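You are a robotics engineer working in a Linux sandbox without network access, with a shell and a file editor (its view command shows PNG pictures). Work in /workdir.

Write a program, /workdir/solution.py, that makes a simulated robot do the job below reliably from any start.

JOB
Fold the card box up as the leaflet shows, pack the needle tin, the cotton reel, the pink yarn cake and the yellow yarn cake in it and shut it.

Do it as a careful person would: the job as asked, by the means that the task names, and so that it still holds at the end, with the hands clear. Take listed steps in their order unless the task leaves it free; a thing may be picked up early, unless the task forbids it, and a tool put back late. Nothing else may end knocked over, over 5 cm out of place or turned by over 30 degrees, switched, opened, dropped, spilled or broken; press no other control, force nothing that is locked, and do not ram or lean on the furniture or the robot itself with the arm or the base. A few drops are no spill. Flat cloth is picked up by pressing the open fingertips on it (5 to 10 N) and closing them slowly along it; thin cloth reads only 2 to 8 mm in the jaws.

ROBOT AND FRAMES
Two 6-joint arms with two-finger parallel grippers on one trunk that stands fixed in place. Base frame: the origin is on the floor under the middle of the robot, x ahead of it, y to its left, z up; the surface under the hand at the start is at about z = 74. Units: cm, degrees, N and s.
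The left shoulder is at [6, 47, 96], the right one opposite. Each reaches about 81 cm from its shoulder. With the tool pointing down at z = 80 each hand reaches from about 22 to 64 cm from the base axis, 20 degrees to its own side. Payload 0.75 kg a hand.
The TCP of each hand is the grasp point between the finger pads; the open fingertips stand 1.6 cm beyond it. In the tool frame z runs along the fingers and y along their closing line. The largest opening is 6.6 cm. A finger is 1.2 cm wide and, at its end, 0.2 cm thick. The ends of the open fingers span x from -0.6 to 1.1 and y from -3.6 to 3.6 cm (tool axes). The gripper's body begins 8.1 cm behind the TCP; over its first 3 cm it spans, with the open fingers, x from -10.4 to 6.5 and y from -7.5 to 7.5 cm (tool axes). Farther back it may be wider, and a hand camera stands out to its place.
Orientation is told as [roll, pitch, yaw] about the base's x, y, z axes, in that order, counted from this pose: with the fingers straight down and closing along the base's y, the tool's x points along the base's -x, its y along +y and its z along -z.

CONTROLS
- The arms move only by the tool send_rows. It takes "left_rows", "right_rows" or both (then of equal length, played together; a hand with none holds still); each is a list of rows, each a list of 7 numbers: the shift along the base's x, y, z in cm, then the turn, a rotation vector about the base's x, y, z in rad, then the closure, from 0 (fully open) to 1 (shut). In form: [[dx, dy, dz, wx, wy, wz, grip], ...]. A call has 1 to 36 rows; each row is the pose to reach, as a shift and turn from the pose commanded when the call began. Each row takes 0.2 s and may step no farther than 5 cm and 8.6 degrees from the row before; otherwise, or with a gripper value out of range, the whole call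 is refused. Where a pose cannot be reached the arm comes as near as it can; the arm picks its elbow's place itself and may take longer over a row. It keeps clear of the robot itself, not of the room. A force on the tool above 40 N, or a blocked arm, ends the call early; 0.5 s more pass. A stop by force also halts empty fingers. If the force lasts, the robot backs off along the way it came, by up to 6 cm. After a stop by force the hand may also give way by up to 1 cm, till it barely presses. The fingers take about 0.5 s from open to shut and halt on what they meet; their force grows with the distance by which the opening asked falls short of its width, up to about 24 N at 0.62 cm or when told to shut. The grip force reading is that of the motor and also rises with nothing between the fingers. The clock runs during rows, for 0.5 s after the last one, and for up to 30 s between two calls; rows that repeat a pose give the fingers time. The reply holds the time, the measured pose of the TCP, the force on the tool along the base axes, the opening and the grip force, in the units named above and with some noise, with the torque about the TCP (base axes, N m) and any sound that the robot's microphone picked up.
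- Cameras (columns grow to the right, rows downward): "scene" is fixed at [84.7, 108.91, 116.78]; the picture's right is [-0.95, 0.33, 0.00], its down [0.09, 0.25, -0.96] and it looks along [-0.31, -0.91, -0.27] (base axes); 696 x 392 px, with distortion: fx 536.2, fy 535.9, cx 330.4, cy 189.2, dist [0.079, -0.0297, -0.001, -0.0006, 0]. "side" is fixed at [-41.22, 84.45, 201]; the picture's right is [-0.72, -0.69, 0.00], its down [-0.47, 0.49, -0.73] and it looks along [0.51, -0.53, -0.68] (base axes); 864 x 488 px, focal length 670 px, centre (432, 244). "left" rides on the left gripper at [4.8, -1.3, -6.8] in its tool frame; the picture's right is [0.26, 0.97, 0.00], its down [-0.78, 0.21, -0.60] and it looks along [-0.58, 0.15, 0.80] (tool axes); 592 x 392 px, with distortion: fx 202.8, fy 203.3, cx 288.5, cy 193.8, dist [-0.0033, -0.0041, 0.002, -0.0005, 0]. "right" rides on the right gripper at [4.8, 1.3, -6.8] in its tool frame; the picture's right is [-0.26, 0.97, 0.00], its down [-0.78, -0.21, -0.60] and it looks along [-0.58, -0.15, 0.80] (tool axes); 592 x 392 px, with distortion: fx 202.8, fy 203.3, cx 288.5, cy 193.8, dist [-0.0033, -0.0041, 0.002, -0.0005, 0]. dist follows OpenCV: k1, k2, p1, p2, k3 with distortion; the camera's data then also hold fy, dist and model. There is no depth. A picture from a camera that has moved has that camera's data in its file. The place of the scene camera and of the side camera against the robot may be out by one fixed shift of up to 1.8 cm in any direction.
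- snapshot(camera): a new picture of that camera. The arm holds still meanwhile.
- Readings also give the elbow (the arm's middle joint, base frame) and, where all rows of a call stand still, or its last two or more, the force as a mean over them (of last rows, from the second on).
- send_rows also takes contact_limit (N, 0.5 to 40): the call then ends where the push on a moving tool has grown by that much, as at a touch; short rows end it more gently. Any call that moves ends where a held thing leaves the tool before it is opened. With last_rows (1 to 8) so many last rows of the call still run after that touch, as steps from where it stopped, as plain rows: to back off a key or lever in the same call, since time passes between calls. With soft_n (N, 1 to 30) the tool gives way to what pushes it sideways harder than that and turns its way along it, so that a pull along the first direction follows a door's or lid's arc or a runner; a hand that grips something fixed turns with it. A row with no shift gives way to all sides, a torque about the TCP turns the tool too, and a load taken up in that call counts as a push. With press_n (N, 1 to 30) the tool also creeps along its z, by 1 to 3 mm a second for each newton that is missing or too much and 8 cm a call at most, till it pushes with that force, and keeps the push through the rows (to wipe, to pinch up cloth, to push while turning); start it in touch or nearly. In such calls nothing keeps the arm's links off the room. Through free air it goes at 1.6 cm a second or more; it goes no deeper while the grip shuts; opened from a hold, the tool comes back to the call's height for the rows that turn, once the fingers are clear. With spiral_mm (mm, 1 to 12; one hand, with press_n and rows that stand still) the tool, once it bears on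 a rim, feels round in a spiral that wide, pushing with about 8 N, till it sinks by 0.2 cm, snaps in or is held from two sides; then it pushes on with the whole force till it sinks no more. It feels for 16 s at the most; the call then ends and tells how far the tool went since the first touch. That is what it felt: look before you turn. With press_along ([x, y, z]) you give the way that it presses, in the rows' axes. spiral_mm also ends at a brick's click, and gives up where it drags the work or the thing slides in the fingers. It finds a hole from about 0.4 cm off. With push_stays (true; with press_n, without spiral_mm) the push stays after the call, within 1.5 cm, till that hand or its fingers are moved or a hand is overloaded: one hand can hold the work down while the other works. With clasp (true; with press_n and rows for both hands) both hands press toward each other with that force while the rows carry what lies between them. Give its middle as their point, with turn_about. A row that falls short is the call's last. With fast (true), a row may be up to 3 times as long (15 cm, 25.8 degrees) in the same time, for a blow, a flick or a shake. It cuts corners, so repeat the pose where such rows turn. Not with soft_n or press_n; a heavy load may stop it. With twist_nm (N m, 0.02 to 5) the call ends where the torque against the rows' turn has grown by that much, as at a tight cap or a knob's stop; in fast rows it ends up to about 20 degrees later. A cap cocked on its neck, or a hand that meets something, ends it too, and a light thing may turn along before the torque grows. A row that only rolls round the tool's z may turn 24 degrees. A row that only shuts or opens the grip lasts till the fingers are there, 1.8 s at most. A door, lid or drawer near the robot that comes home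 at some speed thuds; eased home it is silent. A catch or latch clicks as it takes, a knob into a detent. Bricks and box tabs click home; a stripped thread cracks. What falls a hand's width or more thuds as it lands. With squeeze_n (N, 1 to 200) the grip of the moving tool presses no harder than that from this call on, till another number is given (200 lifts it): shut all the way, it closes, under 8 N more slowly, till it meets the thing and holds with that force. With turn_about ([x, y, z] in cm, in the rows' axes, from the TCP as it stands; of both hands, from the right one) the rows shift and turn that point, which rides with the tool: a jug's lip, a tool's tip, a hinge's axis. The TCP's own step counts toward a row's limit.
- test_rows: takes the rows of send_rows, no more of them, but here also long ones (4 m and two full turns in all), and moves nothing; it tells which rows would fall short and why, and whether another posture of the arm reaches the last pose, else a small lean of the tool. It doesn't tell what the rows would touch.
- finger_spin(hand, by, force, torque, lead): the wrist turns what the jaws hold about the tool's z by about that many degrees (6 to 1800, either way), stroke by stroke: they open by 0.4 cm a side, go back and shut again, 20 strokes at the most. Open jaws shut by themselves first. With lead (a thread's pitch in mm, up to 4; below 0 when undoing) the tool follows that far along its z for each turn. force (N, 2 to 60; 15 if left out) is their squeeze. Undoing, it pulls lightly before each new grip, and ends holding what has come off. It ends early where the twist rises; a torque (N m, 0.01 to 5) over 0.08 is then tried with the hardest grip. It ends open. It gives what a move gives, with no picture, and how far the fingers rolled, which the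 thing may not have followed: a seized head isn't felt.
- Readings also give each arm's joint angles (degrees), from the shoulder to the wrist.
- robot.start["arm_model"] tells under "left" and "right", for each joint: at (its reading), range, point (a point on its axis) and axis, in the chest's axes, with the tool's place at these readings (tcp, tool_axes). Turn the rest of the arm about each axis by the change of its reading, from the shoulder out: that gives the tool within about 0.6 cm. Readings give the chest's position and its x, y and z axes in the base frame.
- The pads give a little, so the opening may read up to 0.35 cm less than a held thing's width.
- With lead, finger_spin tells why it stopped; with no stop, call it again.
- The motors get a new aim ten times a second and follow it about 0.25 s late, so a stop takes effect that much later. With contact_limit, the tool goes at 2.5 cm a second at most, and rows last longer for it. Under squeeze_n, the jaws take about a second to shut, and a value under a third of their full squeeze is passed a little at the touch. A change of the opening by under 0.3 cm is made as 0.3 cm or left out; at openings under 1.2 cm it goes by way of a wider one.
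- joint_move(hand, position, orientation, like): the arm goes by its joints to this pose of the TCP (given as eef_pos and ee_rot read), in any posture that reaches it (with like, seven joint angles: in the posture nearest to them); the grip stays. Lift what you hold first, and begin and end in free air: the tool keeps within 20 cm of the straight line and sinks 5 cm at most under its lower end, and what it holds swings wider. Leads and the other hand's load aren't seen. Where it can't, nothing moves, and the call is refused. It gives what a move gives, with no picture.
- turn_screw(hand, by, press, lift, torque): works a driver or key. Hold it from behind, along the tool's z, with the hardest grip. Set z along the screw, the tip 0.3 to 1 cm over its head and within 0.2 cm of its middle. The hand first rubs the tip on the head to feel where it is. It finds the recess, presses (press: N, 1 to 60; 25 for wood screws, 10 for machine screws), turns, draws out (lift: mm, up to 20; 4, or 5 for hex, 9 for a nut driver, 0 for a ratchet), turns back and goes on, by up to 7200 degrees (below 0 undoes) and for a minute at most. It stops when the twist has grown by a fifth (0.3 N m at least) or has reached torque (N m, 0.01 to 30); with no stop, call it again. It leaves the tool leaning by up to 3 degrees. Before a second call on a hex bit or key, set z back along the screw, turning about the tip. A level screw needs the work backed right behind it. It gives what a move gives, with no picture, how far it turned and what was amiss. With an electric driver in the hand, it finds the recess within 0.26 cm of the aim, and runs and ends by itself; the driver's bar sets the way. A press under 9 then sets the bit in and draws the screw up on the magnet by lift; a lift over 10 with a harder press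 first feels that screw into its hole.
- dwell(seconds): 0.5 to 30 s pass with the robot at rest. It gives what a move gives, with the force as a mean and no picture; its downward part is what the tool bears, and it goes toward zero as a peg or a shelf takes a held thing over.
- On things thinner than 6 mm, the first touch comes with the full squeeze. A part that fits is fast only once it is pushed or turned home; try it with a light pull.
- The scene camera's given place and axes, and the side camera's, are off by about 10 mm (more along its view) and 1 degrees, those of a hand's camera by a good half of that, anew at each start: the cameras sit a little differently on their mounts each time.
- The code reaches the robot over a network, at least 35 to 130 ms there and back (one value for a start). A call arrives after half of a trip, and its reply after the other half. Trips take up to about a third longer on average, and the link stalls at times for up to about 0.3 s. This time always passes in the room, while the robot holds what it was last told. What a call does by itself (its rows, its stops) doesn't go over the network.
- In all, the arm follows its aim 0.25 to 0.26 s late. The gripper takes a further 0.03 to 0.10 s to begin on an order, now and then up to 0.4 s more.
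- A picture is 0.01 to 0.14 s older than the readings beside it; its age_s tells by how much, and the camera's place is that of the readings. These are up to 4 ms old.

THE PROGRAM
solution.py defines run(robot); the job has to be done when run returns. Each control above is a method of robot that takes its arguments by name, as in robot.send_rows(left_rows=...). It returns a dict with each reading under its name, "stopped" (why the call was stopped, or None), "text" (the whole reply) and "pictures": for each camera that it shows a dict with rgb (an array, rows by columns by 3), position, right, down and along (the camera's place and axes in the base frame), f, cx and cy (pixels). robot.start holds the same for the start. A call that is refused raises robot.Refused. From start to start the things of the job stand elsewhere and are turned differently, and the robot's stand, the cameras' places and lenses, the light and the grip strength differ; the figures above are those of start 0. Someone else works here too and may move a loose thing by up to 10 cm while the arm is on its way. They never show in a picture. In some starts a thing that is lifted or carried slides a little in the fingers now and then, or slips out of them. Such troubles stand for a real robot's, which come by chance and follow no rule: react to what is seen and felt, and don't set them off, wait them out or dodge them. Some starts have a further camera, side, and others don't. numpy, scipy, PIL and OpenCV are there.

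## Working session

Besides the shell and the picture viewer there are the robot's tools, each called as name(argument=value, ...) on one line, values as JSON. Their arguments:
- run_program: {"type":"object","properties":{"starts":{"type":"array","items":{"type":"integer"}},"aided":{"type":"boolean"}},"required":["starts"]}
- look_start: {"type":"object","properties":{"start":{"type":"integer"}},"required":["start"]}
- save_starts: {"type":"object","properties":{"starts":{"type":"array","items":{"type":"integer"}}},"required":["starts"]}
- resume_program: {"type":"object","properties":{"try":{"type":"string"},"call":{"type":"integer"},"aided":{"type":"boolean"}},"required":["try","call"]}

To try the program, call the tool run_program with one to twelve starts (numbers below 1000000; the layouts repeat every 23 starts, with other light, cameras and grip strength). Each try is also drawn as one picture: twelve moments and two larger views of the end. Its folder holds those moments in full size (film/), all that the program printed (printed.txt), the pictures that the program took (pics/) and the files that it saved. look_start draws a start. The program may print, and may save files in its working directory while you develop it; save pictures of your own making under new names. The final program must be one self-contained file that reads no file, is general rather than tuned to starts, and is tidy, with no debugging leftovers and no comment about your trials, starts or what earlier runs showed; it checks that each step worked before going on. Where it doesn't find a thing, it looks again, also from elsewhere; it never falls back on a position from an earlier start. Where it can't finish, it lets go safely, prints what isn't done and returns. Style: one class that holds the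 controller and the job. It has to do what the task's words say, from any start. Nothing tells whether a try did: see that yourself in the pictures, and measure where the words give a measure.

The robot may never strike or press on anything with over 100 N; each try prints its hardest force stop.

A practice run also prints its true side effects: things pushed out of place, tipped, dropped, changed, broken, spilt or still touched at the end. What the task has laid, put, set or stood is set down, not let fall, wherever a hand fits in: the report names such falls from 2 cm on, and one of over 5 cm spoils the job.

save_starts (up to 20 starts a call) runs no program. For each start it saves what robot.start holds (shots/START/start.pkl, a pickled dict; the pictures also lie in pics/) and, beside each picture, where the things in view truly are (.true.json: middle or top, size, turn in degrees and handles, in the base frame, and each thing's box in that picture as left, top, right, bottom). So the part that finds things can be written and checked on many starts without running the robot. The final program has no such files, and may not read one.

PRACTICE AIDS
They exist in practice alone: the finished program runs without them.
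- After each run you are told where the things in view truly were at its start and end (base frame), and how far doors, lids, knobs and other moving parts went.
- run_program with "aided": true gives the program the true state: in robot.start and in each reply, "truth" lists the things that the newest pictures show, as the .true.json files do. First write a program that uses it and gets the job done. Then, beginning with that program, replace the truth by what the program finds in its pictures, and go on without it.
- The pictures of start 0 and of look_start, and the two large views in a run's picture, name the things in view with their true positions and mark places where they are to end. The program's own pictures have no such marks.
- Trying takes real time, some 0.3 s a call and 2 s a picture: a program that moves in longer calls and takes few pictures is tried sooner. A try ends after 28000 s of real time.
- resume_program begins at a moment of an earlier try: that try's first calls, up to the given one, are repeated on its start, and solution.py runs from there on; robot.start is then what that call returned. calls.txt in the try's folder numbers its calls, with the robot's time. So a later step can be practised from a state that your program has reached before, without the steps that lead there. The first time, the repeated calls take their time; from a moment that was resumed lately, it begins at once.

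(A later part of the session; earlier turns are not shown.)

```bash
cd /workdir && cat build.sh mkdev.sh && wc -l prog/*.py && cat prog/a_head.py prog/b_motion.py
```

```text
#!/bin/bash
cat prog/a_head.py prog/b_motion.py prog/c_vision.py prog/d_job.py > main.py
#!/bin/bash
# usage: mkdev.sh [python settings] [run step]   e.g. mkdev.sh "LAST_STEP=4" 079_start5 3
./build.sh; cat main.py dev.py > solution.py; echo "$1" >> solution.py
if [ -n "$2" ]; then l=$(grep "^$3 " runs/$2*/states.txt | tail -1); echo "RESUME=($3,'$(echo $l | cut -d' ' -f3)')" >> solution.py; echo "resume at call $(echo $l | cut -d' ' -f2) of $(ls -d runs/$2*)"; fi
python3 -m py_compile solution.py
  163 prog/a_head.py
  236 prog/b_motion.py
  372 prog/c_vision.py
  749 prog/d_job.py
 1520 total
"""Fold a card box along its creases, pack four things into it and shut it.

Units are cm, degrees and N.  Moves are given for the fingertips in the box frame: its origin lies
on the table under the middle of the box's floor, y runs toward the lid and x away from the robot.
The hand on the lid's side is the back hand, the other one the front hand.  Where the lid lies to
the right, the frame is a mirror image and the hands swap their parts.
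"""
import re
from collections import namedtuple
from functools import partial
from types import SimpleNamespace

import cv2
import numpy as np
from scipy.ndimage import map_coordinates
from scipy.spatial.transform import Rotation

# The arms.
HANDS = {'left': 1, 'right': -1}
SHOULDER = {'left': np.array([6.0, 47.0, 96.0]), 'right': np.array([6.0, -47.0, 96.0])}
ELBOW_OFFSET, LINK, WRIST_TO_TCP = 5.95, 30.0, 19.98
WRIST_REACH = 58.3
JOINT_LOW = np.array([-174, -103, 3, -174, -104, -172.5])
JOINT_HIGH = np.array([174, 69, 177, 174, 125, 172.5])
JOINT_STIFFNESS = np.array([50, 330, 300, 12, 42, 12.0])  # N m / rad
JOINT_FRICTION = np.array([0.25, 0.23, 0.24, 0.1, 0.11, 0.22])  # lag that it causes, unloaded
GEAR_FRICTION = np.array([0.3, 0.42, 0.35, 0.2, 0.2, 0.2])  # further lag, as a part of the load's
OFFSET_SPREAD = np.array([1.2, 0.7, 0.8, 2.0, 1.5, 2.5])  # how wrong a joint's reading may be
MOUNT_SPREAD = np.array([0.4, 0.4, 0.4, 0.8, 0.8, 0.8])  # the same for a hand camera's mount
TOOL_DOWN = np.diag([-1.0, 1.0, -1.0])
FINGERTIP = np.array([0.36, 0.0, 1.63])
OPEN = 6.6

# The work place, in the base frame with y counted toward the lid.
TABLE_HEIGHT = 74.0
NEAR_X, FAR_X = 37.7, 39.7
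FOLDING_Y, LID_Y, PACKING_Y = -2.3, -12.0, 0.0
WORK_AREA = np.array([[20.0, -30.0], [55.5, 36.0]])
# Places to look from, for the left hand: fingertip, then the arguments of lean().
SURVEY = [((47, 40, 20), (0, 0, 180)), ((38, 24, 18), (0, 0, 90)), ((42, 8, 14), (0, 0, 135)),
          ((33, 2, 20), (0, 0, 200)), ((38, -2, 14), (90, 35, 180)), ((40, 10, 16), (90, 25, 260)),
          ((34, 26, 22), (0, 0, 180)), ((30, 42, 20), (0, 0, 180))]
SEARCH = [((36, 34, 22), (0, 0, 180)), ((50, 32, 20), (0, 0, 165)), ((50, 48, 20), (0, 0, 180)),
          ((30, 48, 20), (0, 0, 180)), ((28, 24, 20), (0, 0, 180)), ((40, 12, 22), (0, 0, 180))]

# The things, in the order of packing.  Colours are log(red / green) and log(green / blue) against
# the table's; a slot is a place in the box, with y counted to the robot's left.
Thing = namedtuple('Thing', 'length width height grips redness yellowness slot')
THINGS = {'needle tin': Thing(7.0, 3.0, 1.8, [3.0, 1.8], (-2, -0.15), (-0.3, 0.2), (-2.5, -3.5)),
          'cotton reel': Thing(4.0, 4.0, 2.3, [3.7], (0.05, 0.3), (0.17, 0.47), (4.3, -3.0)),
          'pink yarn cake': Thing(4.8, 4.8, 2.4, [4.7], (0.42, 2), (-0.6, 0.1), (-3.0, 2.7)),
          'yellow yarn cake': Thing(4.8, 4.8, 2.4, [4.7], (0.05, 0.4), (0.42, 2), (3.6, 2.7))}

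# A fingertip place, a tool orientation, an opening and a force to exert; None keeps what is set.
Way = namedtuple('Way', 'tip tool opening push', defaults=(None,) * 4)
NO_PUSH = np.zeros(3)
INSIDE, OUTSIDE = 1, -1
COMPASS = np.array([(np.cos(a), np.sin(a), 0) for a in np.radians(np.arange(0, 360, 15))])


def vec(*values):
    return np.array(values, float)


def unit(v):
    return v / np.maximum(np.linalg.norm(v, axis=-1, keepdims=True), 1e-9)


def sind(angle):
    return np.sin(np.radians(angle))


def cosd(angle):
    return np.cos(np.radians(angle))


def heading(v):
    return np.degrees(np.arctan2(v[1], v[0]))


def wrapped(angle):
    return (angle + 180) % 360 - 180


def rot(x=0.0, y=0.0, z=0.0):
    """The rotation matrix of a rotation vector."""
    return cv2.Rodrigues(np.radians(vec(x, y, z)))[0]


def turn_between(first, second):
    return Rotation.from_matrix(second @ first.T).as_rotvec(degrees=True)


def lean(toward, tilt, camera):
    """The tool pointing down, its body tilted toward one heading, its camera toward another."""
    return rot(-tilt * sind(toward), tilt * cosd(toward)) @ rot(z=camera - 180) @ TOOL_DOWN


def robust_step(misfit, x, spread, scale, weight=1.0):
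    """One step toward the x that keeps misfit(x) small, outliers aside, and x within its spread."""
    error = misfit(x)
    slope = np.column_stack([(misfit(x + e) - error) * 1e3 for e in np.eye(len(x)) * 1e-3])
    step = np.zeros(len(x))
    for _ in range(8):
        weighted = slope.T * (weight / (scale ** 2 + (error + slope @ step) ** 2))
        covariance = np.linalg.inv(weighted @ slope + np.diag(spread ** -2.0))
        step = -covariance @ (weighted @ error + x / spread ** 2)
    return x + step, np.sqrt(np.diag(covariance))


def panel(parent, crease, outward, corners):
    """A panel of the flat blank, with points along its rim and the rim's direction at each."""
    corners = np.array(corners, float)
    if cv2.contourArea(corners.astype(np.float32), oriented=True) < 0:
        corners = corners[::-1]
    rim, along = [], []
    for start, end in zip(corners, np.roll(corners, -1, axis=0)):
        count = int(np.linalg.norm(end - start) / 0.6) + 1
        rim += [[*(start + (end - start) * (i + 0.5) / count), 0] for i in range(count)]
        along += [[*unit(end - start), 0]] * count
    return SimpleNamespace(parent=parent, crease=vec(*crease, 0), rim=np.array(rim),
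                           along=np.array(along), axis=np.cross(vec(*outward, 0), vec(0, 0, 1)))


def blank():
    """The panels of the blank, parents first.  Paired ones carry the sign of their x."""
    def across(parent, crease, *half):
        outward = (0, np.sign(half[-1][1] - crease))
        return panel(parent, (0, crease), outward, [*half, *[(-x, y) for x, y in half[::-1]]])

    panels = {
        'floor': across(None, -8.66, (8.15, -8.66), (8.15, 8.66)),
        'front wall': across('floor', -8.66, (8.15, -8.66), (8.15, -13.98)),
        'wall top': across('front wall', -13.98, (7.75, -13.98), (7.75, -14.64)),
        'inner wall': across('wall top', -14.64, (7.75, -14.64), (7.75, -19.78), (5.9, -19.78),
                             (5.9, -20.09), (2.9, -20.09), (2.9, -19.78)),
        'back wall': across('floor', 8.66, (8.15, 8.66), (8.15, 13.94)),
        'lid': across('back wall', 13.94, (7.85, 13.94), (7.85, 30.25)),
        'flap': across('lid', 30.25, (7.27, 30.25), (6.07, 34.83))}
    for s in (1, -1):
        panels['side', s] = panel('floor', (s * 8.15, 0), (s, 0), vec(s, 1) * [
            (8.15, -8.31), (13.47, -8.31), (13.47, 8.31), (8.15, 8.31)])
        for end, k in (('front ear', -1), ('back ear', 1)):
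            panels[end, s] = panel(('side', s), (0, k * 8.31), (0, k), vec(s, k) * [
                (8.5, 8.31), (13.28, 8.31), (13.28, 12.34), (12.28, 14.35), (8.5, 14.35)])
        panels['wing', s] = panel('lid', (s * 7.7, 0), (s, 0), vec(s, 1) * [
            (7.7, 14.3), (9.28, 15.1), (10.89, 17.0), (12.22, 19.52), (12.22, 27.91), (7.7, 29.7)])
    return panels


PANELS = blank()
HALF_CARD = 0.14
TRAY_GRIP = vec(0, -8.33, 2.5)
TRAY_FOLDS = {'front wall': 89.5, 'wall top': 85.0, 'inner wall': 95.0,
              **{(name, s): 89.5 for name in ('side', 'front ear', 'back ear') for s in (1, -1)}}
# For a side that stands under an angle: how far to bend it and for how many seconds.
SIDE_BENDS = [(60, 130, 1), (82, 150, 9), (90, 154, 9)]
# The lid as it lies open, as it springs back from an attempt to shut it, ajar and shut.
LID_STATES = [{'back wall': wall, 'lid': lid, 'flap': flap}
              for wall, lid, flap in ((25, 0, 70), (54, 48, 60), (85, 62, 40), (89, 89, 90))]
LID_PANELS = ('lid', 'flap', ('wing', 1), ('wing', -1))


class BoxPacker:
    """The controller of both arms and the job that it does."""

    def __init__(self, robot):
        self.robot = robot
        self.readings = robot.start
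        self.sounds = ''
        self.tints = {}
        self.offsets = {hand: np.zeros(6) for hand in HANDS}
        self.mounts = {hand: np.zeros(6) for hand in HANDS}
        self.goal, self.slack, self.sent, self.push = {}, {}, {}, {}
        self.opening = {hand: OPEN for hand in HANDS}
        self.adrift = set()
        self.start_from_readings()
        self.origin, self.axes, self.mirror = vec(0, 0, TABLE_HEIGHT), np.eye(3), 1
        self.front, self.back = 'right', 'left'
        self.table_edge = 15.0
        self.angles = {name: 0.0 for name in PANELS}
        self.places = {}
        self.surveyed = []
        self.carrying = False

    # The arm's geometry and give.

    @staticmethod
    def arm(hand, joints):
        """The TCP, the tool's axes and each joint's axis and place, in the base frame."""
        s = -HANDS[hand]
        root = rot(z=s * joints[0])
        upper = root @ rot(y=joints[1])
        fore = upper @ rot(y=joints[2])
        rolled = fore @ rot(z=s * joints[3])
        tool = rolled @ rot(y=joints[4]) @ rot(z=s * joints[5])
        shoulder = SHOULDER[hand]
        elbow = shoulder + upper @ vec(ELBOW_OFFSET, 0, LINK)
        wrist = elbow + LINK * fore[:, 2]
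        axes = np.array([s * root[:, 2], root[:, 1], root[:, 1], s * fore[:, 2], rolled[:, 1],
                         s * tool[:, 2]])
        places = np.array([shoulder, shoulder, elbow, wrist, wrist, wrist])
        return wrist + WRIST_TO_TCP * tool[:, 2], tool, axes, places

    def joints_for(self, hand, tip, tool):
        """The joint readings for a pose in the box frame; the tool leans in where it's too far."""
        tip = self.origin + self.axes @ tip - SHOULDER[hand]
        tool = self.axes @ tool * vec(1, self.mirror, 1)
        for _ in range(100):
            wrist = tip - tool @ (FINGERTIP + vec(0, 0, WRIST_TO_TCP))
            if np.linalg.norm(wrist) < WRIST_REACH:
                break
            tool = rot(*0.3 * unit(np.cross(tip, wrist))) @ tool
        else:
            raise RuntimeError('a place is out of reach')
        upper, kink = np.hypot(ELBOW_OFFSET, LINK), heading((LINK, ELBOW_OFFSET))
        bend = np.degrees(np.arccos((wrist @ wrist - upper ** 2 - LINK ** 2) / (2 * upper * LINK)))
        pitch = (heading((wrist[2], np.hypot(*wrist[:2])))
                 - heading((upper + LINK * cosd(bend), LINK * sind(bend))))
        rest = (rot(z=heading(wrist)) @ rot(y=pitch + bend)).T @ tool
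        s, flip = -HANDS[hand], -1 if rest[0, 2] < 0 and rest[2, 2] > cosd(28) else 1
        joints = vec(s * heading(wrist), pitch - kink, bend + kink, s * heading(flip * rest[:, 2]),
                     flip * np.degrees(np.arccos(rest[2, 2])),
                     s * heading(flip * vec(-rest[2, 0], rest[2, 1])))
        return np.clip(joints - self.offsets[hand], JOINT_LOW, JOINT_HIGH)

    def deflection(self, hand, joints, push):
        """How far the soft joints must be told ahead to bear the arm's weight and exert a push."""
        tcp, tool, axes, places = self.arm(hand, joints)
        upper, fore = (places[2] - places[1]) / LINK, (places[3] - places[2]) / LINK
        x, z, none = tool[:, 0], tool[:, 2], np.zeros(3)
        levers = np.array([none, 0.99 * upper + 0.58 * fore + 0.31 * z, 0.68 * fore + 0.12 * z,
                           0.53 * z, 0.14 * z + 0.1 * x, none])
        weight = (np.cross(levers, vec(0, 0, 1)) * axes).sum(1)
        torque = (np.cross(tcp + tool @ FINGERTIP - places, push) * axes).sum(1) / 100
        return weight + np.degrees(torque / JOINT_STIFFNESS)

    def joints(self, hand):
        return np.delete(self.readings[hand + '_joint angles'], 2)

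    def box_pose(self, hand, joints):
        tcp, tool = self.arm(hand, joints + self.offsets[hand])[:2]
        return ((tcp + tool @ FINGERTIP - self.origin) @ self.axes,
                self.axes.T @ tool * vec(1, self.mirror, 1))

    def tip(self, hand):
        """Where the point between the fingertips is."""
        return self.box_pose(hand, self.joints(hand))[0]

    def aim(self, hand):
        """What the hand was last told."""
        return Way(*self.box_pose(hand, self.goal[hand]), self.opening[hand], self.push[hand])

    def gap(self, hand):
        return self.readings[hand + '_opening']

    def in_box_frame(self, place):
        return (vec(place[0], place[1], self.origin[2]) - self.origin) @ self.axes

    # Moving.

    def note(self, reply):
        self.readings = reply
        self.sounds += ' '.join(re.findall('heard: .*', reply['text']))

    def start_from_readings(self):
        """Guess the commanded poses where they are unknown: at the start and after a stop."""
        for hand in HANDS:
            joints = self.joints(hand)
            self.goal[hand], self.slack[hand], self.push[hand] = joints, np.zeros(6), NO_PUSH
            self.sent[hand] = self.arm(hand, joints + self.deflection(hand, joints, NO_PUSH))[:2]
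        self.adrift = set(HANDS)

    def anchor(self, hand):
        """In free air, make a guessed command certain by giving it as an absolute pose."""
        if hand in self.adrift:
            tcp, tool = self.sent[hand]
            angles = Rotation.from_matrix(tool @ TOOL_DOWN).as_euler('xyz', degrees=True)
            self.note(self.robot.joint_move(hand=hand, position=tcp.tolist(),
                                            orientation=angles.tolist(),
                                            like=self.readings[hand + '_joint angles']))
            self.adrift.remove(hand)

    def move(self, ways, step=2.5, turn=7.0, hold=0, **options):
        """Take hands through lists of ways together, at so many cm and degrees a row."""
        last = {hand: self.aim(hand) for hand in ways}
        targets = {hand: [] for hand in ways}
        for leg in zip(*ways.values()):
            spans, count = {}, 1
            for hand, way in zip(ways, leg):
                start = last[hand]
                end = Way(*[old if new is None else new for old, new in zip(start, way)])
                first, final = (self.joints_for(hand, w.tip, w.tool) for w in (start, end))
                if np.abs(final - first).max() > 180 and min(start.tip[2], end.tip[2]) < 6:
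                    raise RuntimeError('the wrist would have to turn right round')
                count = max(count, np.linalg.norm(end.tip - start.tip) / step,
                            np.linalg.norm(turn_between(start.tool, end.tool)) / turn,
                            np.abs(final - first).max() / 9,
                            np.linalg.norm(end.push - start.push) / 5)
                spans[hand], last[hand] = (start, end, first, final), end
            for part in np.linspace(0, 1, int(np.ceil(count - 1e-3)) + 1)[1:]:
                for hand, (start, end, first, final) in spans.items():
                    tip, _, opening, push = (a + part * (b - a) for a, b in zip(start, end))
                    tool = self.box_pose(hand, first + part * (final - first))[1]
                    targets[hand].append((self.joints_for(hand, tip, tool), opening, push))
        self.play({hand: self.commands(hand, row + row[-1:] * hold)
                   for hand, row in targets.items()}, options)

    def commands(self, hand, targets):
        """The poses to command so that weight, push and friction leave the arm at its targets."""
        poses = []
        for joints, opening, push in targets:
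            self.slack[hand] = np.clip(self.slack[hand] + 10 * (joints - self.goal[hand]), -1, 1)
            self.goal[hand], self.opening[hand], self.push[hand] = joints, opening, push
            load = self.deflection(hand, joints, self.axes @ push)
            lag = self.slack[hand] * (JOINT_FRICTION + GEAR_FRICTION * np.abs(load))
            closure = float(np.clip(1 - opening / OPEN, 0, 1))
            poses.append((*self.arm(hand, joints + load + lag)[:2], closure))
        return poses

    def play(self, poses, options):
        """Send commanded poses as rows, halving the steps that are too long for one."""
        poses = [dict(zip(poses, row)) for row in zip(*poses.values())]
        while poses:
            before, count = self.sent, 0
            while count < min(len(poses), 36):
                row = poses[count]
                turns = {hand: turn_between(before[hand][1], row[hand][1]) for hand in row}
                if any(np.linalg.norm(row[hand][0] - before[hand][0]) > 4.9
                       or np.linalg.norm(turns[hand]) > 8.5 for hand in row):
                    poses.insert(count, {hand: ((before[hand][0] + row[hand][0]) / 2,
                                                rot(*turns[hand] / 2) @ before[hand][1],
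                                                row[hand][2]) for hand in row})
                else:
                    before, count = row, count + 1
            rows = {hand + '_rows': [self.as_row(hand, *row[hand]) for row in poses[:count]]
                    for hand in before}
            self.note(self.robot.send_rows(**rows, **options))
            self.sent = {**self.sent, **{hand: pose[:2] for hand, pose in before.items()}}
            text = self.readings['text']
            if 'left the tool' in text and not self.carrying:
                count = int(re.search(r'stopped in row (\d+)', text).group(1)) - 1
                kept = dict(self.goal), dict(self.slack), dict(self.push)
                self.start_from_readings()
                self.goal, self.slack, self.push = kept
            elif self.readings['stopped'] or 'out of reach' in text:
                self.start_from_readings()
                raise RuntimeError('a move was stopped')
            poses = poses[count:]

    def as_row(self, hand, tcp, tool, closure):
        turn = np.radians(turn_between(self.sent[hand][1], tool))
        return [*(tcp - self.sent[hand][0]).tolist(), *turn.tolist(), closure]

    def go(self, hand, *ways, **options):
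        self.move({hand: ways}, **options)

    def wait(self, seconds):
        self.note(self.robot.dwell(seconds=seconds))

    def clear_height(self):
        """A height at which the fingertips pass over the box and the things."""
        return max(9.0, max(part.rim[:, 2].max() for part in self.shape(self.angles).values()) + 3)

    def travel(self, hand, way, hold=0):
        """Go up, over and down to a way."""
        start = self.aim(hand).tip
        height = self.clear_height()
        if start[2] < height - 0.5:
            self.go(hand, Way(vec(*start[:2], height), push=NO_PUSH))
        self.anchor(hand)
        above = vec(*way.tip[:2], max(height, way.tip[2]))
        self.go(hand, way._replace(tip=above), way, step=3.5, hold=hold)

    def stand_by(self, hand, y=None):
        """Take a hand out of the other one's way."""
        home = 1 if hand == self.back else -1
        way = Way(vec(0, y or 4 + 26 * home, 19), lean(0, 0, 90 * home), OPEN)
        now = self.aim(hand)
        if np.linalg.norm(now.tip - way.tip) > 1.5 or (now.tool * way.tool).sum() < 2.97:
            self.travel(hand, way)

    def press(self, hand, x, y, tool, opening, force):
        """Hold the card down on the table."""
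        self.travel(hand, Way(vec(x, y, 8), tool, opening))
        self.go(hand, Way(vec(x, y, 1.5)), Way(vec(x, y, 0.5)), Way(push=vec(0, 0, -force)), step=2)

    def back_off(self):
        """Stop pushing, let go and take both hands up."""
        self.carrying = False
        for hand in HANDS:
            try:
                opening = min(self.gap(hand) + 1.5, OPEN)
                self.go(hand, Way(opening=opening, push=NO_PUSH), hold=3, squeeze_n=200)
                tip = self.aim(hand).tip
                self.go(hand, Way(vec(*tip[:2], max(tip[2], 18))), step=1.5)
            except (RuntimeError, self.robot.Refused):
                continue
```

```bash
cd /workdir && cat prog/c_vision.py
```

```text
    # Pictures.

    def snapshot(self, hand):
        return self.read_picture(hand, self.robot.snapshot(camera=hand)['pictures'][hand])

    def read_picture(self, hand, picture):
        """A picture with its camera, its colours against the table's and what each pixel shows."""
        rgb = picture['rgb'].astype(np.float32)
        view = SimpleNamespace(hand=hand, joints=self.joints(hand), dist=vec(*picture['dist']),
                               focal=vec(picture['f'], picture['fy']),
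                               centre=vec(picture['cx'], picture['cy']),
                               sharp=cv2.GaussianBlur(rgb, (0, 0), 0.6))
        self.place_camera(view, self.offsets[hand], self.mounts[hand])
        logs = np.log(cv2.GaussianBlur(rgb, (0, 0), 1.0) + 4)
        on_table = self.rectified(view, logs, np.arange(30, 57), np.arange(-55, 56)).reshape(-1, 3)
        on_table = on_table[on_table[:, 2] > 0]
        if len(on_table) < 100:
            on_table = logs.reshape(-1, 3)
        bright = on_table[on_table[:, 2] > np.percentile(on_table[:, 2], 97) - 0.25]
        tints, unclipped = bright - bright[:, 2:], bright.max(axis=1) < np.log(250)
        if unclipped.mean() > 0.1:
            self.tints[hand] = np.median(tints[unclipped], axis=0)
        logs -= np.median(bright[:, 2]) + self.tints.get(hand, np.median(tints, axis=0))
        view.redness, view.yellowness = logs[..., 0] - logs[..., 1], logs[..., 1] - logs[..., 2]
        view.light = logs.mean(axis=2)
        warmth = view.redness + view.yellowness + 0.14 * view.light
        card = (warmth > 0.19) & (view.light > -2.2)
        table = (warmth < 0.15) & (view.light > -0.75) & (np.abs(view.redness) < 0.15)
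        view.kinds = (card * INSIDE + table * OUTSIDE).astype(np.float32)
        edge = [(self.table_edge, y, self.origin[2]) for y in range(-70, 71, 2)]
        far = [(90, y, self.origin[2]) for y in range(70, -71, -2)]
        view.kinds *= self.filled(view, [np.array(edge + far)])
        return view

    @staticmethod
    def mount(hand, error):
        """The hand camera's place and axes in the tool frame."""
        k = HANDS[hand]
        along = unit(vec(-0.577, 0.153 * k, 0.802))
        right = unit(np.cross(vec(-0.776, 0.205 * k, -0.597), along))
        axes = np.column_stack([right, np.cross(along, right), along])
        return vec(4.76, -1.27 * k, -6.75) + error[:3], rot(*error[3:]) @ axes

    def place_camera(self, view, offsets, mount_error):
        tcp, tool = self.arm(view.hand, view.joints + offsets)[:2]
        place, axes = self.mount(view.hand, mount_error)
        view.place, view.axes = tcp + tool @ place, tool @ axes

    @staticmethod
    def lens(view, points):
        """The pixels of points in the camera's own frame."""
        flat = points[..., :2] / np.maximum(points[..., 2:], 1e-2)
        x, y = flat[..., 0], flat[..., 1]
        r = np.minimum(x * x + y * y, 4.0)
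        k1, k2, p1, p2, k3 = view.dist
        gain = 1 + r * (k1 + r * (k2 + r * k3)) + 2 * np.clip(p1 * y + p2 * x, -0.1, 0.1)
        return (flat * gain[..., None] + r[..., None] * vec(p2, p1)) * view.focal + view.centre

    def pixels(self, view, points):
        return self.lens(view, (points - view.place) @ view.axes)

    def rectified(self, view, image, xs, ys):
        """An image as it lies on the table, with x down the rows and y along them."""
        grid = np.stack(np.meshgrid(xs, ys, [self.origin[2]], indexing='ij'), axis=-1)[:, :, 0]
        pixels = np.clip(self.pixels(view, grid), -9, 9999).astype(np.float32)
        return cv2.remap(image, pixels, None, cv2.INTER_NEAREST)

    def filled(self, view, polygons):
        mask = np.zeros(view.light.shape, np.uint8)
        for polygon in polygons:
            pixels = np.clip(self.pixels(view, polygon), -2e4, 2e4)
            cv2.fillPoly(mask, [np.round(pixels * 16).astype(np.int32)], 1, shift=4)
        return mask

    @staticmethod
    def sampled(image, pixels, order=0):
        return map_coordinates(image, [pixels[..., 1], pixels[..., 0]], order=order)

    def find_edges(self, image, kinds, pixels, normals, reach):
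        """The strongest step from a dark inside to a bright outside along each normal."""
        steps = np.arange(-reach - 3, reach + 3.1, 0.5)
        line = pixels[:, None] + steps[:, None] * normals[:, None]
        values, kind = self.sampled(image, line, 1), self.sampled(kinds, line)
        rise = values[:, 8:-4] - values[:, 4:-8]
        usable = rise * (kind[:, :-12] == INSIDE) * (kind[:, 12:] == OUTSIDE)
        best = np.clip(usable.argmax(axis=1), 1, rise.shape[1] - 2)
        rows = np.arange(len(best))
        before, peak, after = (rise[rows, best + i] for i in (-1, 0, 1))
        fine = np.clip((before - after) / np.minimum(2 * (before - 2 * peak + after), -1e-6), -1, 1)
        return pixels + (steps[best + 6] + fine / 2)[:, None] * normals, usable[rows, best] > 15

    # The box in pictures.

    @staticmethod
    def shape(angles):
        """Each panel's rim, the rim's direction and the inner face's normal in the box frame."""
        parts = {None: SimpleNamespace(turn=np.eye(3), shift=vec(0, 0, HALF_CARD))}
        for name, flat in PANELS.items():
            parent, fold = parts[flat.parent], rot(*angles[name] * flat.axis)
            turn = parent.turn @ fold
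            shift = parent.shift + parent.turn @ (flat.crease - fold @ flat.crease)
            parts[name] = SimpleNamespace(turn=turn, shift=shift, rim=flat.rim @ turn.T + shift,
                                          along=flat.along @ turn.T,
                                          face=np.tile(turn[:, 2], (len(flat.rim), 1)))
        del parts[None]
        return parts

    def box_mask(self, view, angles, origin, axes):
        return self.filled(view, [origin + (part.rim + s * HALF_CARD * part.face) @ axes.T
                                  for part in self.shape(angles).values() for s in (1, -1)])

    def silhouette(self, view, angles, origin, axes, panels):
        """The rim points that border the box's image: which, on what face, and their normals."""
        parts = self.shape(angles)
        rim, along, face = (np.vstack([getattr(parts[name], field) for name in panels])
                            for field in ('rim', 'along', 'face'))
        outward, sight = np.cross(along, face), (view.place - origin) @ axes - rim
        depth = -HALF_CARD * np.sign((sight * outward).sum(1) * (sight * face).sum(1))[:, None]
        edge = rim + depth * face
        here, ahead, outside = (self.pixels(view, origin + (edge + shift) @ axes.T)
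                                for shift in (0, 0.05 * along, 0.1 * outward + depth * face))
        normals = unit(ahead - here)[:, ::-1] * vec(1, -1)
        normals *= np.sign(((outside - here) * normals).sum(1))[:, None]
        free = 1 - self.box_mask(view, angles, origin, axes)
        chosen = self.sampled(free, here + 2.5 * normals) * self.sampled(free, here + 6 * normals)
        chosen = np.flatnonzero(chosen)
        return chosen, depth[chosen], normals[chosen]

    def fit_box(self, view, expected, panels, hinges=(), reach=12, floating=False):
        """Match the edges of some panels: by the box's place, some hinges and, if the camera's
        pose is in doubt, the box's height and tilt."""
        doubt = 1.0 if floating else 1e-3
        spread = np.r_[3, 3, 3 * doubt, 6 * doubt, 6 * doubt, 8, np.full(len(hinges), 10.0)]

        def state(x):
            folds = {name: expected[name] + more for name, more in zip(hinges, x[6:])}
            return {**expected, **folds}, self.origin + x[:3], rot(*x[3:6]) @ self.axes

        def points(x):
            parts = self.shape(state(x)[0])
            rim = np.vstack([parts[name].rim for name in panels])[chosen]
            return rim + depth * np.vstack([parts[name].face for name in panels])[chosen]

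        def pixels(x):
            _, origin, axes = state(x)
            return self.pixels(view, origin + points(x) @ axes.T)

        def misfit(x):
            return ((pixels(x) - found) * normals).sum(1)

        x = np.zeros(len(spread))
        for span in (span for span in (30, 20, 12, 8, 5, 3, 3) if span <= reach):
            chosen, depth, normals = self.silhouette(view, *state(x), panels)
            found, seen = self.find_edges(view.sharp[..., 2], view.kinds, pixels(x), normals, span)
            x, sigma = robust_step(misfit, x, spread, span / 5, 0.2 * seen)
        good = seen & (np.abs(misfit(x)) < 1.5)
        inner, outer = (self.sampled(view.kinds, pixels(x) + k * normals) for k in (-3, 3))
        angles, origin, axes = state(x)
        return SimpleNamespace(angles=angles, origin=origin, axes=axes, sigma=sigma, view=view,
                               share=good.sum() / max((good | (inner * outer != 0)).sum(), 20),
                               points=points(x)[good], found=found[good], normals=normals[good])

    def cover(self, view, angles, origin, axes):
        """How well the box covers the card in a picture, less a little for unexpected folds."""
        change = sum(abs(angles[name] - self.angles[name]) for name in PANELS)
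        return (view.kinds * self.box_mask(view, angles, origin, axes)).sum() - 2 * change

    def search_box(self, views, turns, radius):
        """Move and turn the box frame to where the box's outline best fits pictures."""
        xs, ys = np.arange(-20, 110), np.arange(-85, 86)
        ground = np.clip(sum(self.rectified(view, view.kinds, xs, ys) for view in views), -1, 1)
        eye = (views[0].place - self.origin) @ self.axes
        outlines = [eye[:2] + (part.rim[:, :2] - eye[:2]) * eye[2] / (eye[2] - part.rim[:, 2:])
                    for part in self.shape(self.angles).values()]
        far = np.hypot(*np.meshgrid(xs[45:-45] - self.origin[0], ys[45:-45] - self.origin[1],
                                    indexing='ij')) > radius
        best = (-np.inf,)
        for turn in turns:
            axes = rot(z=turn) @ self.axes
            body = np.zeros((91, 91), np.uint8)
            for outline in outlines:
                corners = (outline @ axes[:2, :2].T + 45)[:, ::-1]
                cv2.fillPoly(body, [np.round(corners * 16).astype(np.int32)], 1, shift=4)
            ring = cv2.dilate(body, np.ones((7, 7))) - body
            pattern = (body / body.sum() - ring / ring.sum()).astype(np.float32)
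            scores = cv2.matchTemplate(ground, pattern, cv2.TM_CCORR) - 9 * far
            i, j = np.unravel_index(scores.argmax(), scores.shape)
            if scores[i, j] > best[0]:
                best = scores[i, j], vec(xs[i + 45], ys[j + 45], self.origin[2]), axes
        _, self.origin, self.axes = best

    def look(self, hand, x, y, hinges=(), panels=tuple(PANELS), guesses=()):
        """Find the box anew from above a place on it, and how far some hinges are folded."""
        def carried(name):
            return name is not None and (name in hinges or carried(PANELS[name].parent))

        steady = [name for name in panels if not carried(name)]
        guesses = guesses or [{name: angle} for name in hinges for angle in range(0, 111, 5)]
        home = 1 if hand == self.back else -1
        for part, higher, camera in ((1, 0, 90), (1, 0, 90), (0, 5, 135), (0, 8, 180), (0, 4, 90)):
            tip = vec(part * x, y, max(17, self.clear_height()) + higher)
            self.travel(hand, Way(tip, lean(0, 0, camera * home), OPEN), hold=2)
            view = self.snapshot(hand)
            before = self.origin
            if self.match_box(view, steady, panels, hinges, guesses):
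                if np.linalg.norm(self.origin - before) < 3:
                    return view
            else:
                known = self.origin, self.axes
                self.search_box([view], range(-45, 46, 3), 14)
                if not self.match_box(view, steady, panels, hinges, guesses):
                    self.origin, self.axes = known
        raise RuntimeError('the box is not to be seen')

    def match_box(self, view, steady, panels, hinges, guesses):
        """Fit the box from the folds expected and from the guess that suits the picture best."""
        known = self.origin, self.axes
        if hinges and steady:
            fit = self.fit_box(view, self.angles, steady)
            if fit.share > 0.7:
                self.origin, self.axes = fit.origin, fit.axes
        guess = max(({**self.angles, **guess} for guess in [{}, *guesses]),
                    key=lambda angles: self.cover(view, angles, self.origin, self.axes))
        fits = [self.fit_box(view, angles, panels, hinges)
                for angles in [guess] + [self.angles] * (guess != self.angles)]
        fit = max(fits, key=lambda fit: self.cover(view, fit.angles, fit.origin, fit.axes))
        if fit.share < 0.65 or fit.sigma[:2].max() > 0.3 or fit.sigma[5] > 1:
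            self.origin, self.axes = known
            return False
        self.origin, self.axes, self.angles = fit.origin, fit.axes, fit.angles
        return True

    # Calibration.

    def fit_fingers(self, view):
        """Match the open fingers' edges, which tie the camera to the fingertips."""
        points, along = [], []
        for s in (1, -1):
            for start, direction, sense, span in (
                    (vec(0.84, 3.585 * s, 1.63), vec(0.204, 0.426 * s, -1), -s, (0.3, 3, 14)),
                    (vec(0, 3.3 * s, 1.63), vec(-1, 0, 0), s, (-0.3, 0.3, 6)),
                    (vec(-0.12, 3.3 * s, 1.63), vec(-0.36, 0.099 * s, -1), s, (0.3, 5, 20))):
                points += [start + t * direction for t in np.linspace(*span)]
                along += [sense * direction] * span[2]
        points, along = np.array(points), np.array(along)

        def pixels(error, shift=0):
            place, axes = self.mount(view.hand, error)
            return self.lens(view, (points + shift - place) @ axes)

        def misfit(error):
            return ((pixels(error) - found) * normals).sum(1)[seen]

        red = view.sharp[..., 0]
        kinds = np.where(red < 100, INSIDE, OUTSIDE)
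        error = np.zeros(6)
        for reach in (30, 20, 12, 8, 5, 3, 3):
            normals = unit(pixels(error, 0.02 * along) - pixels(error))[:, ::-1] * vec(-1, 1)
            found, seen = self.find_edges(red, kinds, pixels(error), normals, reach)
            error, _ = robust_step(misfit, error, MOUNT_SPREAD, reach / 5, 0.5)
        return error, misfit

    def calibrate(self, fits, fingers):
        """Find the joints' offsets, the cameras' mounts and the blank's place from all pictures."""
        def split(x):
            return (dict(zip(HANDS, x[:12].reshape(2, 6))), dict(zip(HANDS, x[12:24].reshape(2, 6))),
                    self.origin + x[24:27], rot(z=x[27]) @ self.axes)

        def misfit(x):
            offsets, mounts, origin, axes = split(x)
            errors = [fingers[hand](mounts[hand]) for hand in HANDS]
            for fit in fits:
                self.place_camera(fit.view, offsets[fit.view.hand], mounts[fit.view.hand])
                pixels = self.pixels(fit.view, origin + fit.points @ axes.T)
                errors.append(((pixels - fit.found) * fit.normals).sum(1))
            return np.concatenate(errors)

        weight = np.concatenate([np.full(len(fingers[hand](np.zeros(6))), 1.0) for hand in HANDS]
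                                + [np.full(len(fit.points), 0.1) for fit in fits])
        spread = np.r_[OFFSET_SPREAD, OFFSET_SPREAD, MOUNT_SPREAD, MOUNT_SPREAD, 5, 5, 0.2, 10]
        x = np.r_[(*self.offsets.values(), *self.mounts.values(), np.zeros(4))]
        for scale in (8, 4, 2, 1, 1):
            x, _ = robust_step(misfit, x, spread, scale, weight)
        error = np.median(np.abs(misfit(x)))
        self.offsets, self.mounts, self.origin, self.axes = split(x)
        return error

    # The things in pictures.

    @staticmethod
    def coloured(view, name, margin=0.0):
        thing = THINGS[name]
        return ((view.redness > thing.redness[0]) & (view.redness < thing.redness[1])
                & (view.yellowness > thing.yellowness[0] + margin)
                & (view.yellowness < thing.yellowness[1]) & (view.light > -1.7)).astype(np.uint8)

    def shows_in_box(self, view, name):
        """Whether a thing's top is seen over the box's floor; the reel is told by its hole."""
        steps = np.arange(-6.6, 6.7, 0.2)
        spots = np.array([(x, y, THINGS[name].height + 2 * HALF_CARD) for x in steps for y in steps])
        radius = 0.8 if name == 'needle tin' else 1.2
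        middle, ring = (self.pixels(view, self.origin + points @ self.axes.T)
                        for points in (spots, spots[:, None] + radius * COMPASS))
        share = self.sampled(self.coloured(view, name), ring).mean(1)
        if name == 'cotton reel':
            hole = self.sampled(view.light, ring).min(1) - self.sampled(view.light, middle)
            return ((share > 0.5) & (hole > 0.25)).any()
        return share.max() > 0.75

    def find_thing(self, view, name):
        """The places where a thing's colour and outline fit: (x, y, turn) and the misfit.  After a
        slip the tin may stand on its long edge."""
        found = []
        for margin in (0.0, 0.11) if name == 'cotton reel' else (0.0,):
            coloured = self.coloured(view, name, margin)
            mask = cv2.morphologyEx(coloured, cv2.MORPH_OPEN, np.ones((3, 3)))
            mask = cv2.dilate(mask, cv2.getStructuringElement(cv2.MORPH_CROSS, (3, 3)))
            for contour in cv2.findContours(mask, cv2.RETR_EXTERNAL, cv2.CHAIN_APPROX_NONE)[0]:
                hull = cv2.convexHull(contour)
                inside = cv2.fillConvexPoly(np.zeros_like(mask), hull, 1) > 0
                if 60 < inside.sum() < 2e4 and coloured[inside].mean() > 0.55:
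                    for roll in (0, 90) if name == 'needle tin' else (0,):
                        found += self.fit_thing(view, name, hull[:, 0].astype(float), roll)
        return sorted(found, key=lambda sighting: sighting[1])

    def fit_thing(self, view, name, hull, roll):
        """Match how far a blob and the thing's image extend in each direction."""
        thing = THINGS[name]
        tall = thing.width if roll else thing.height
        top = self.origin[2] + tall
        camera = np.array([[view.focal[0], 0, view.centre[0]], [0, view.focal[1], view.centre[1]],
                           [0, 0, 1]])
        rays = cv2.undistortPoints(hull[:, None], camera, view.dist)[:, 0]
        rays = np.column_stack([rays, np.ones(len(rays))]) @ view.axes.T
        if rays[:, 2].max() > -0.3:
            return []
        blob = view.place[:2] + rays[:, :2] * (top - view.place[2]) / rays[:, 2:]
        compass = COMPASS[:, :2]
        extent, farthest = (blob @ compass.T).max(0), hull[(blob @ compass.T).argmax(0)]
        beyond = farthest + 3 * unit(farthest - hull.mean(0))
        unhidden = ((view.light > -1.15) | (np.abs(view.redness) > 0.25)).astype(np.uint8)
        clear = self.sampled(cv2.erode(unhidden, np.ones((3, 3))), beyond) > 0
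        rim = COMPASS * thing.width / 2
        if thing.length > thing.width:
            rim = rim * 0.2 + np.sign(COMPASS) * vec(thing.length - 0.6, thing.width - 0.6, 0) / 2
        faces = np.array([rim + vec(0, 0, s * thing.height / 2) for s in (1, -1)]) @ rot(x=roll).T

        def misfit(x):
            middle = vec(*start[:2] + x[:2], top - tall / 2)
            sight = middle + faces @ rot(z=start[2] + x[2]).T - view.place
            shadow = view.place[:2] + sight[..., :2] * (top - view.place[2]) / sight[..., 2:]
            reach = (shadow @ compass.T).max(1)
            least = reach[0] if name == 'cotton reel' else reach.max(0)
            return (extent + x[3] - np.clip(extent + x[3], least, reach.max(0)))[clear]

        if clear.sum() < (20 if name == 'cotton reel' else 14):
            return []
        centre, (length, width), turn = cv2.minAreaRect(blob.astype(np.float32))
        start = vec(*centre, turn if length > width else turn + 90)
        x = np.zeros(4)
        for scale in (1, 0.5, 0.3, 0.2):
            x, _ = robust_step(misfit, x, vec(5, 5, 30, 0.03), scale)
        place = start + x[:3]
        distance = np.linalg.norm(vec(*place[:2], top) - view.place)
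        error = np.sqrt(np.mean(misfit(x) ** 2)) / (0.15 + 0.004 * distance)
        if name == 'cotton reel':
            rings = vec(*place[:2], top) + np.array([1.2 * COMPASS, 0.3 * COMPASS])
            wood, dark = self.sampled(view.light, self.pixels(view, rings))
            error += dark.min() > wood.min() - 0.05
        on_table = 12 < place[0] < 85 and abs(place[1]) < 68
        return [(place, error + distance / 100 + roll / 300)] if error < 1 and on_table else []
```

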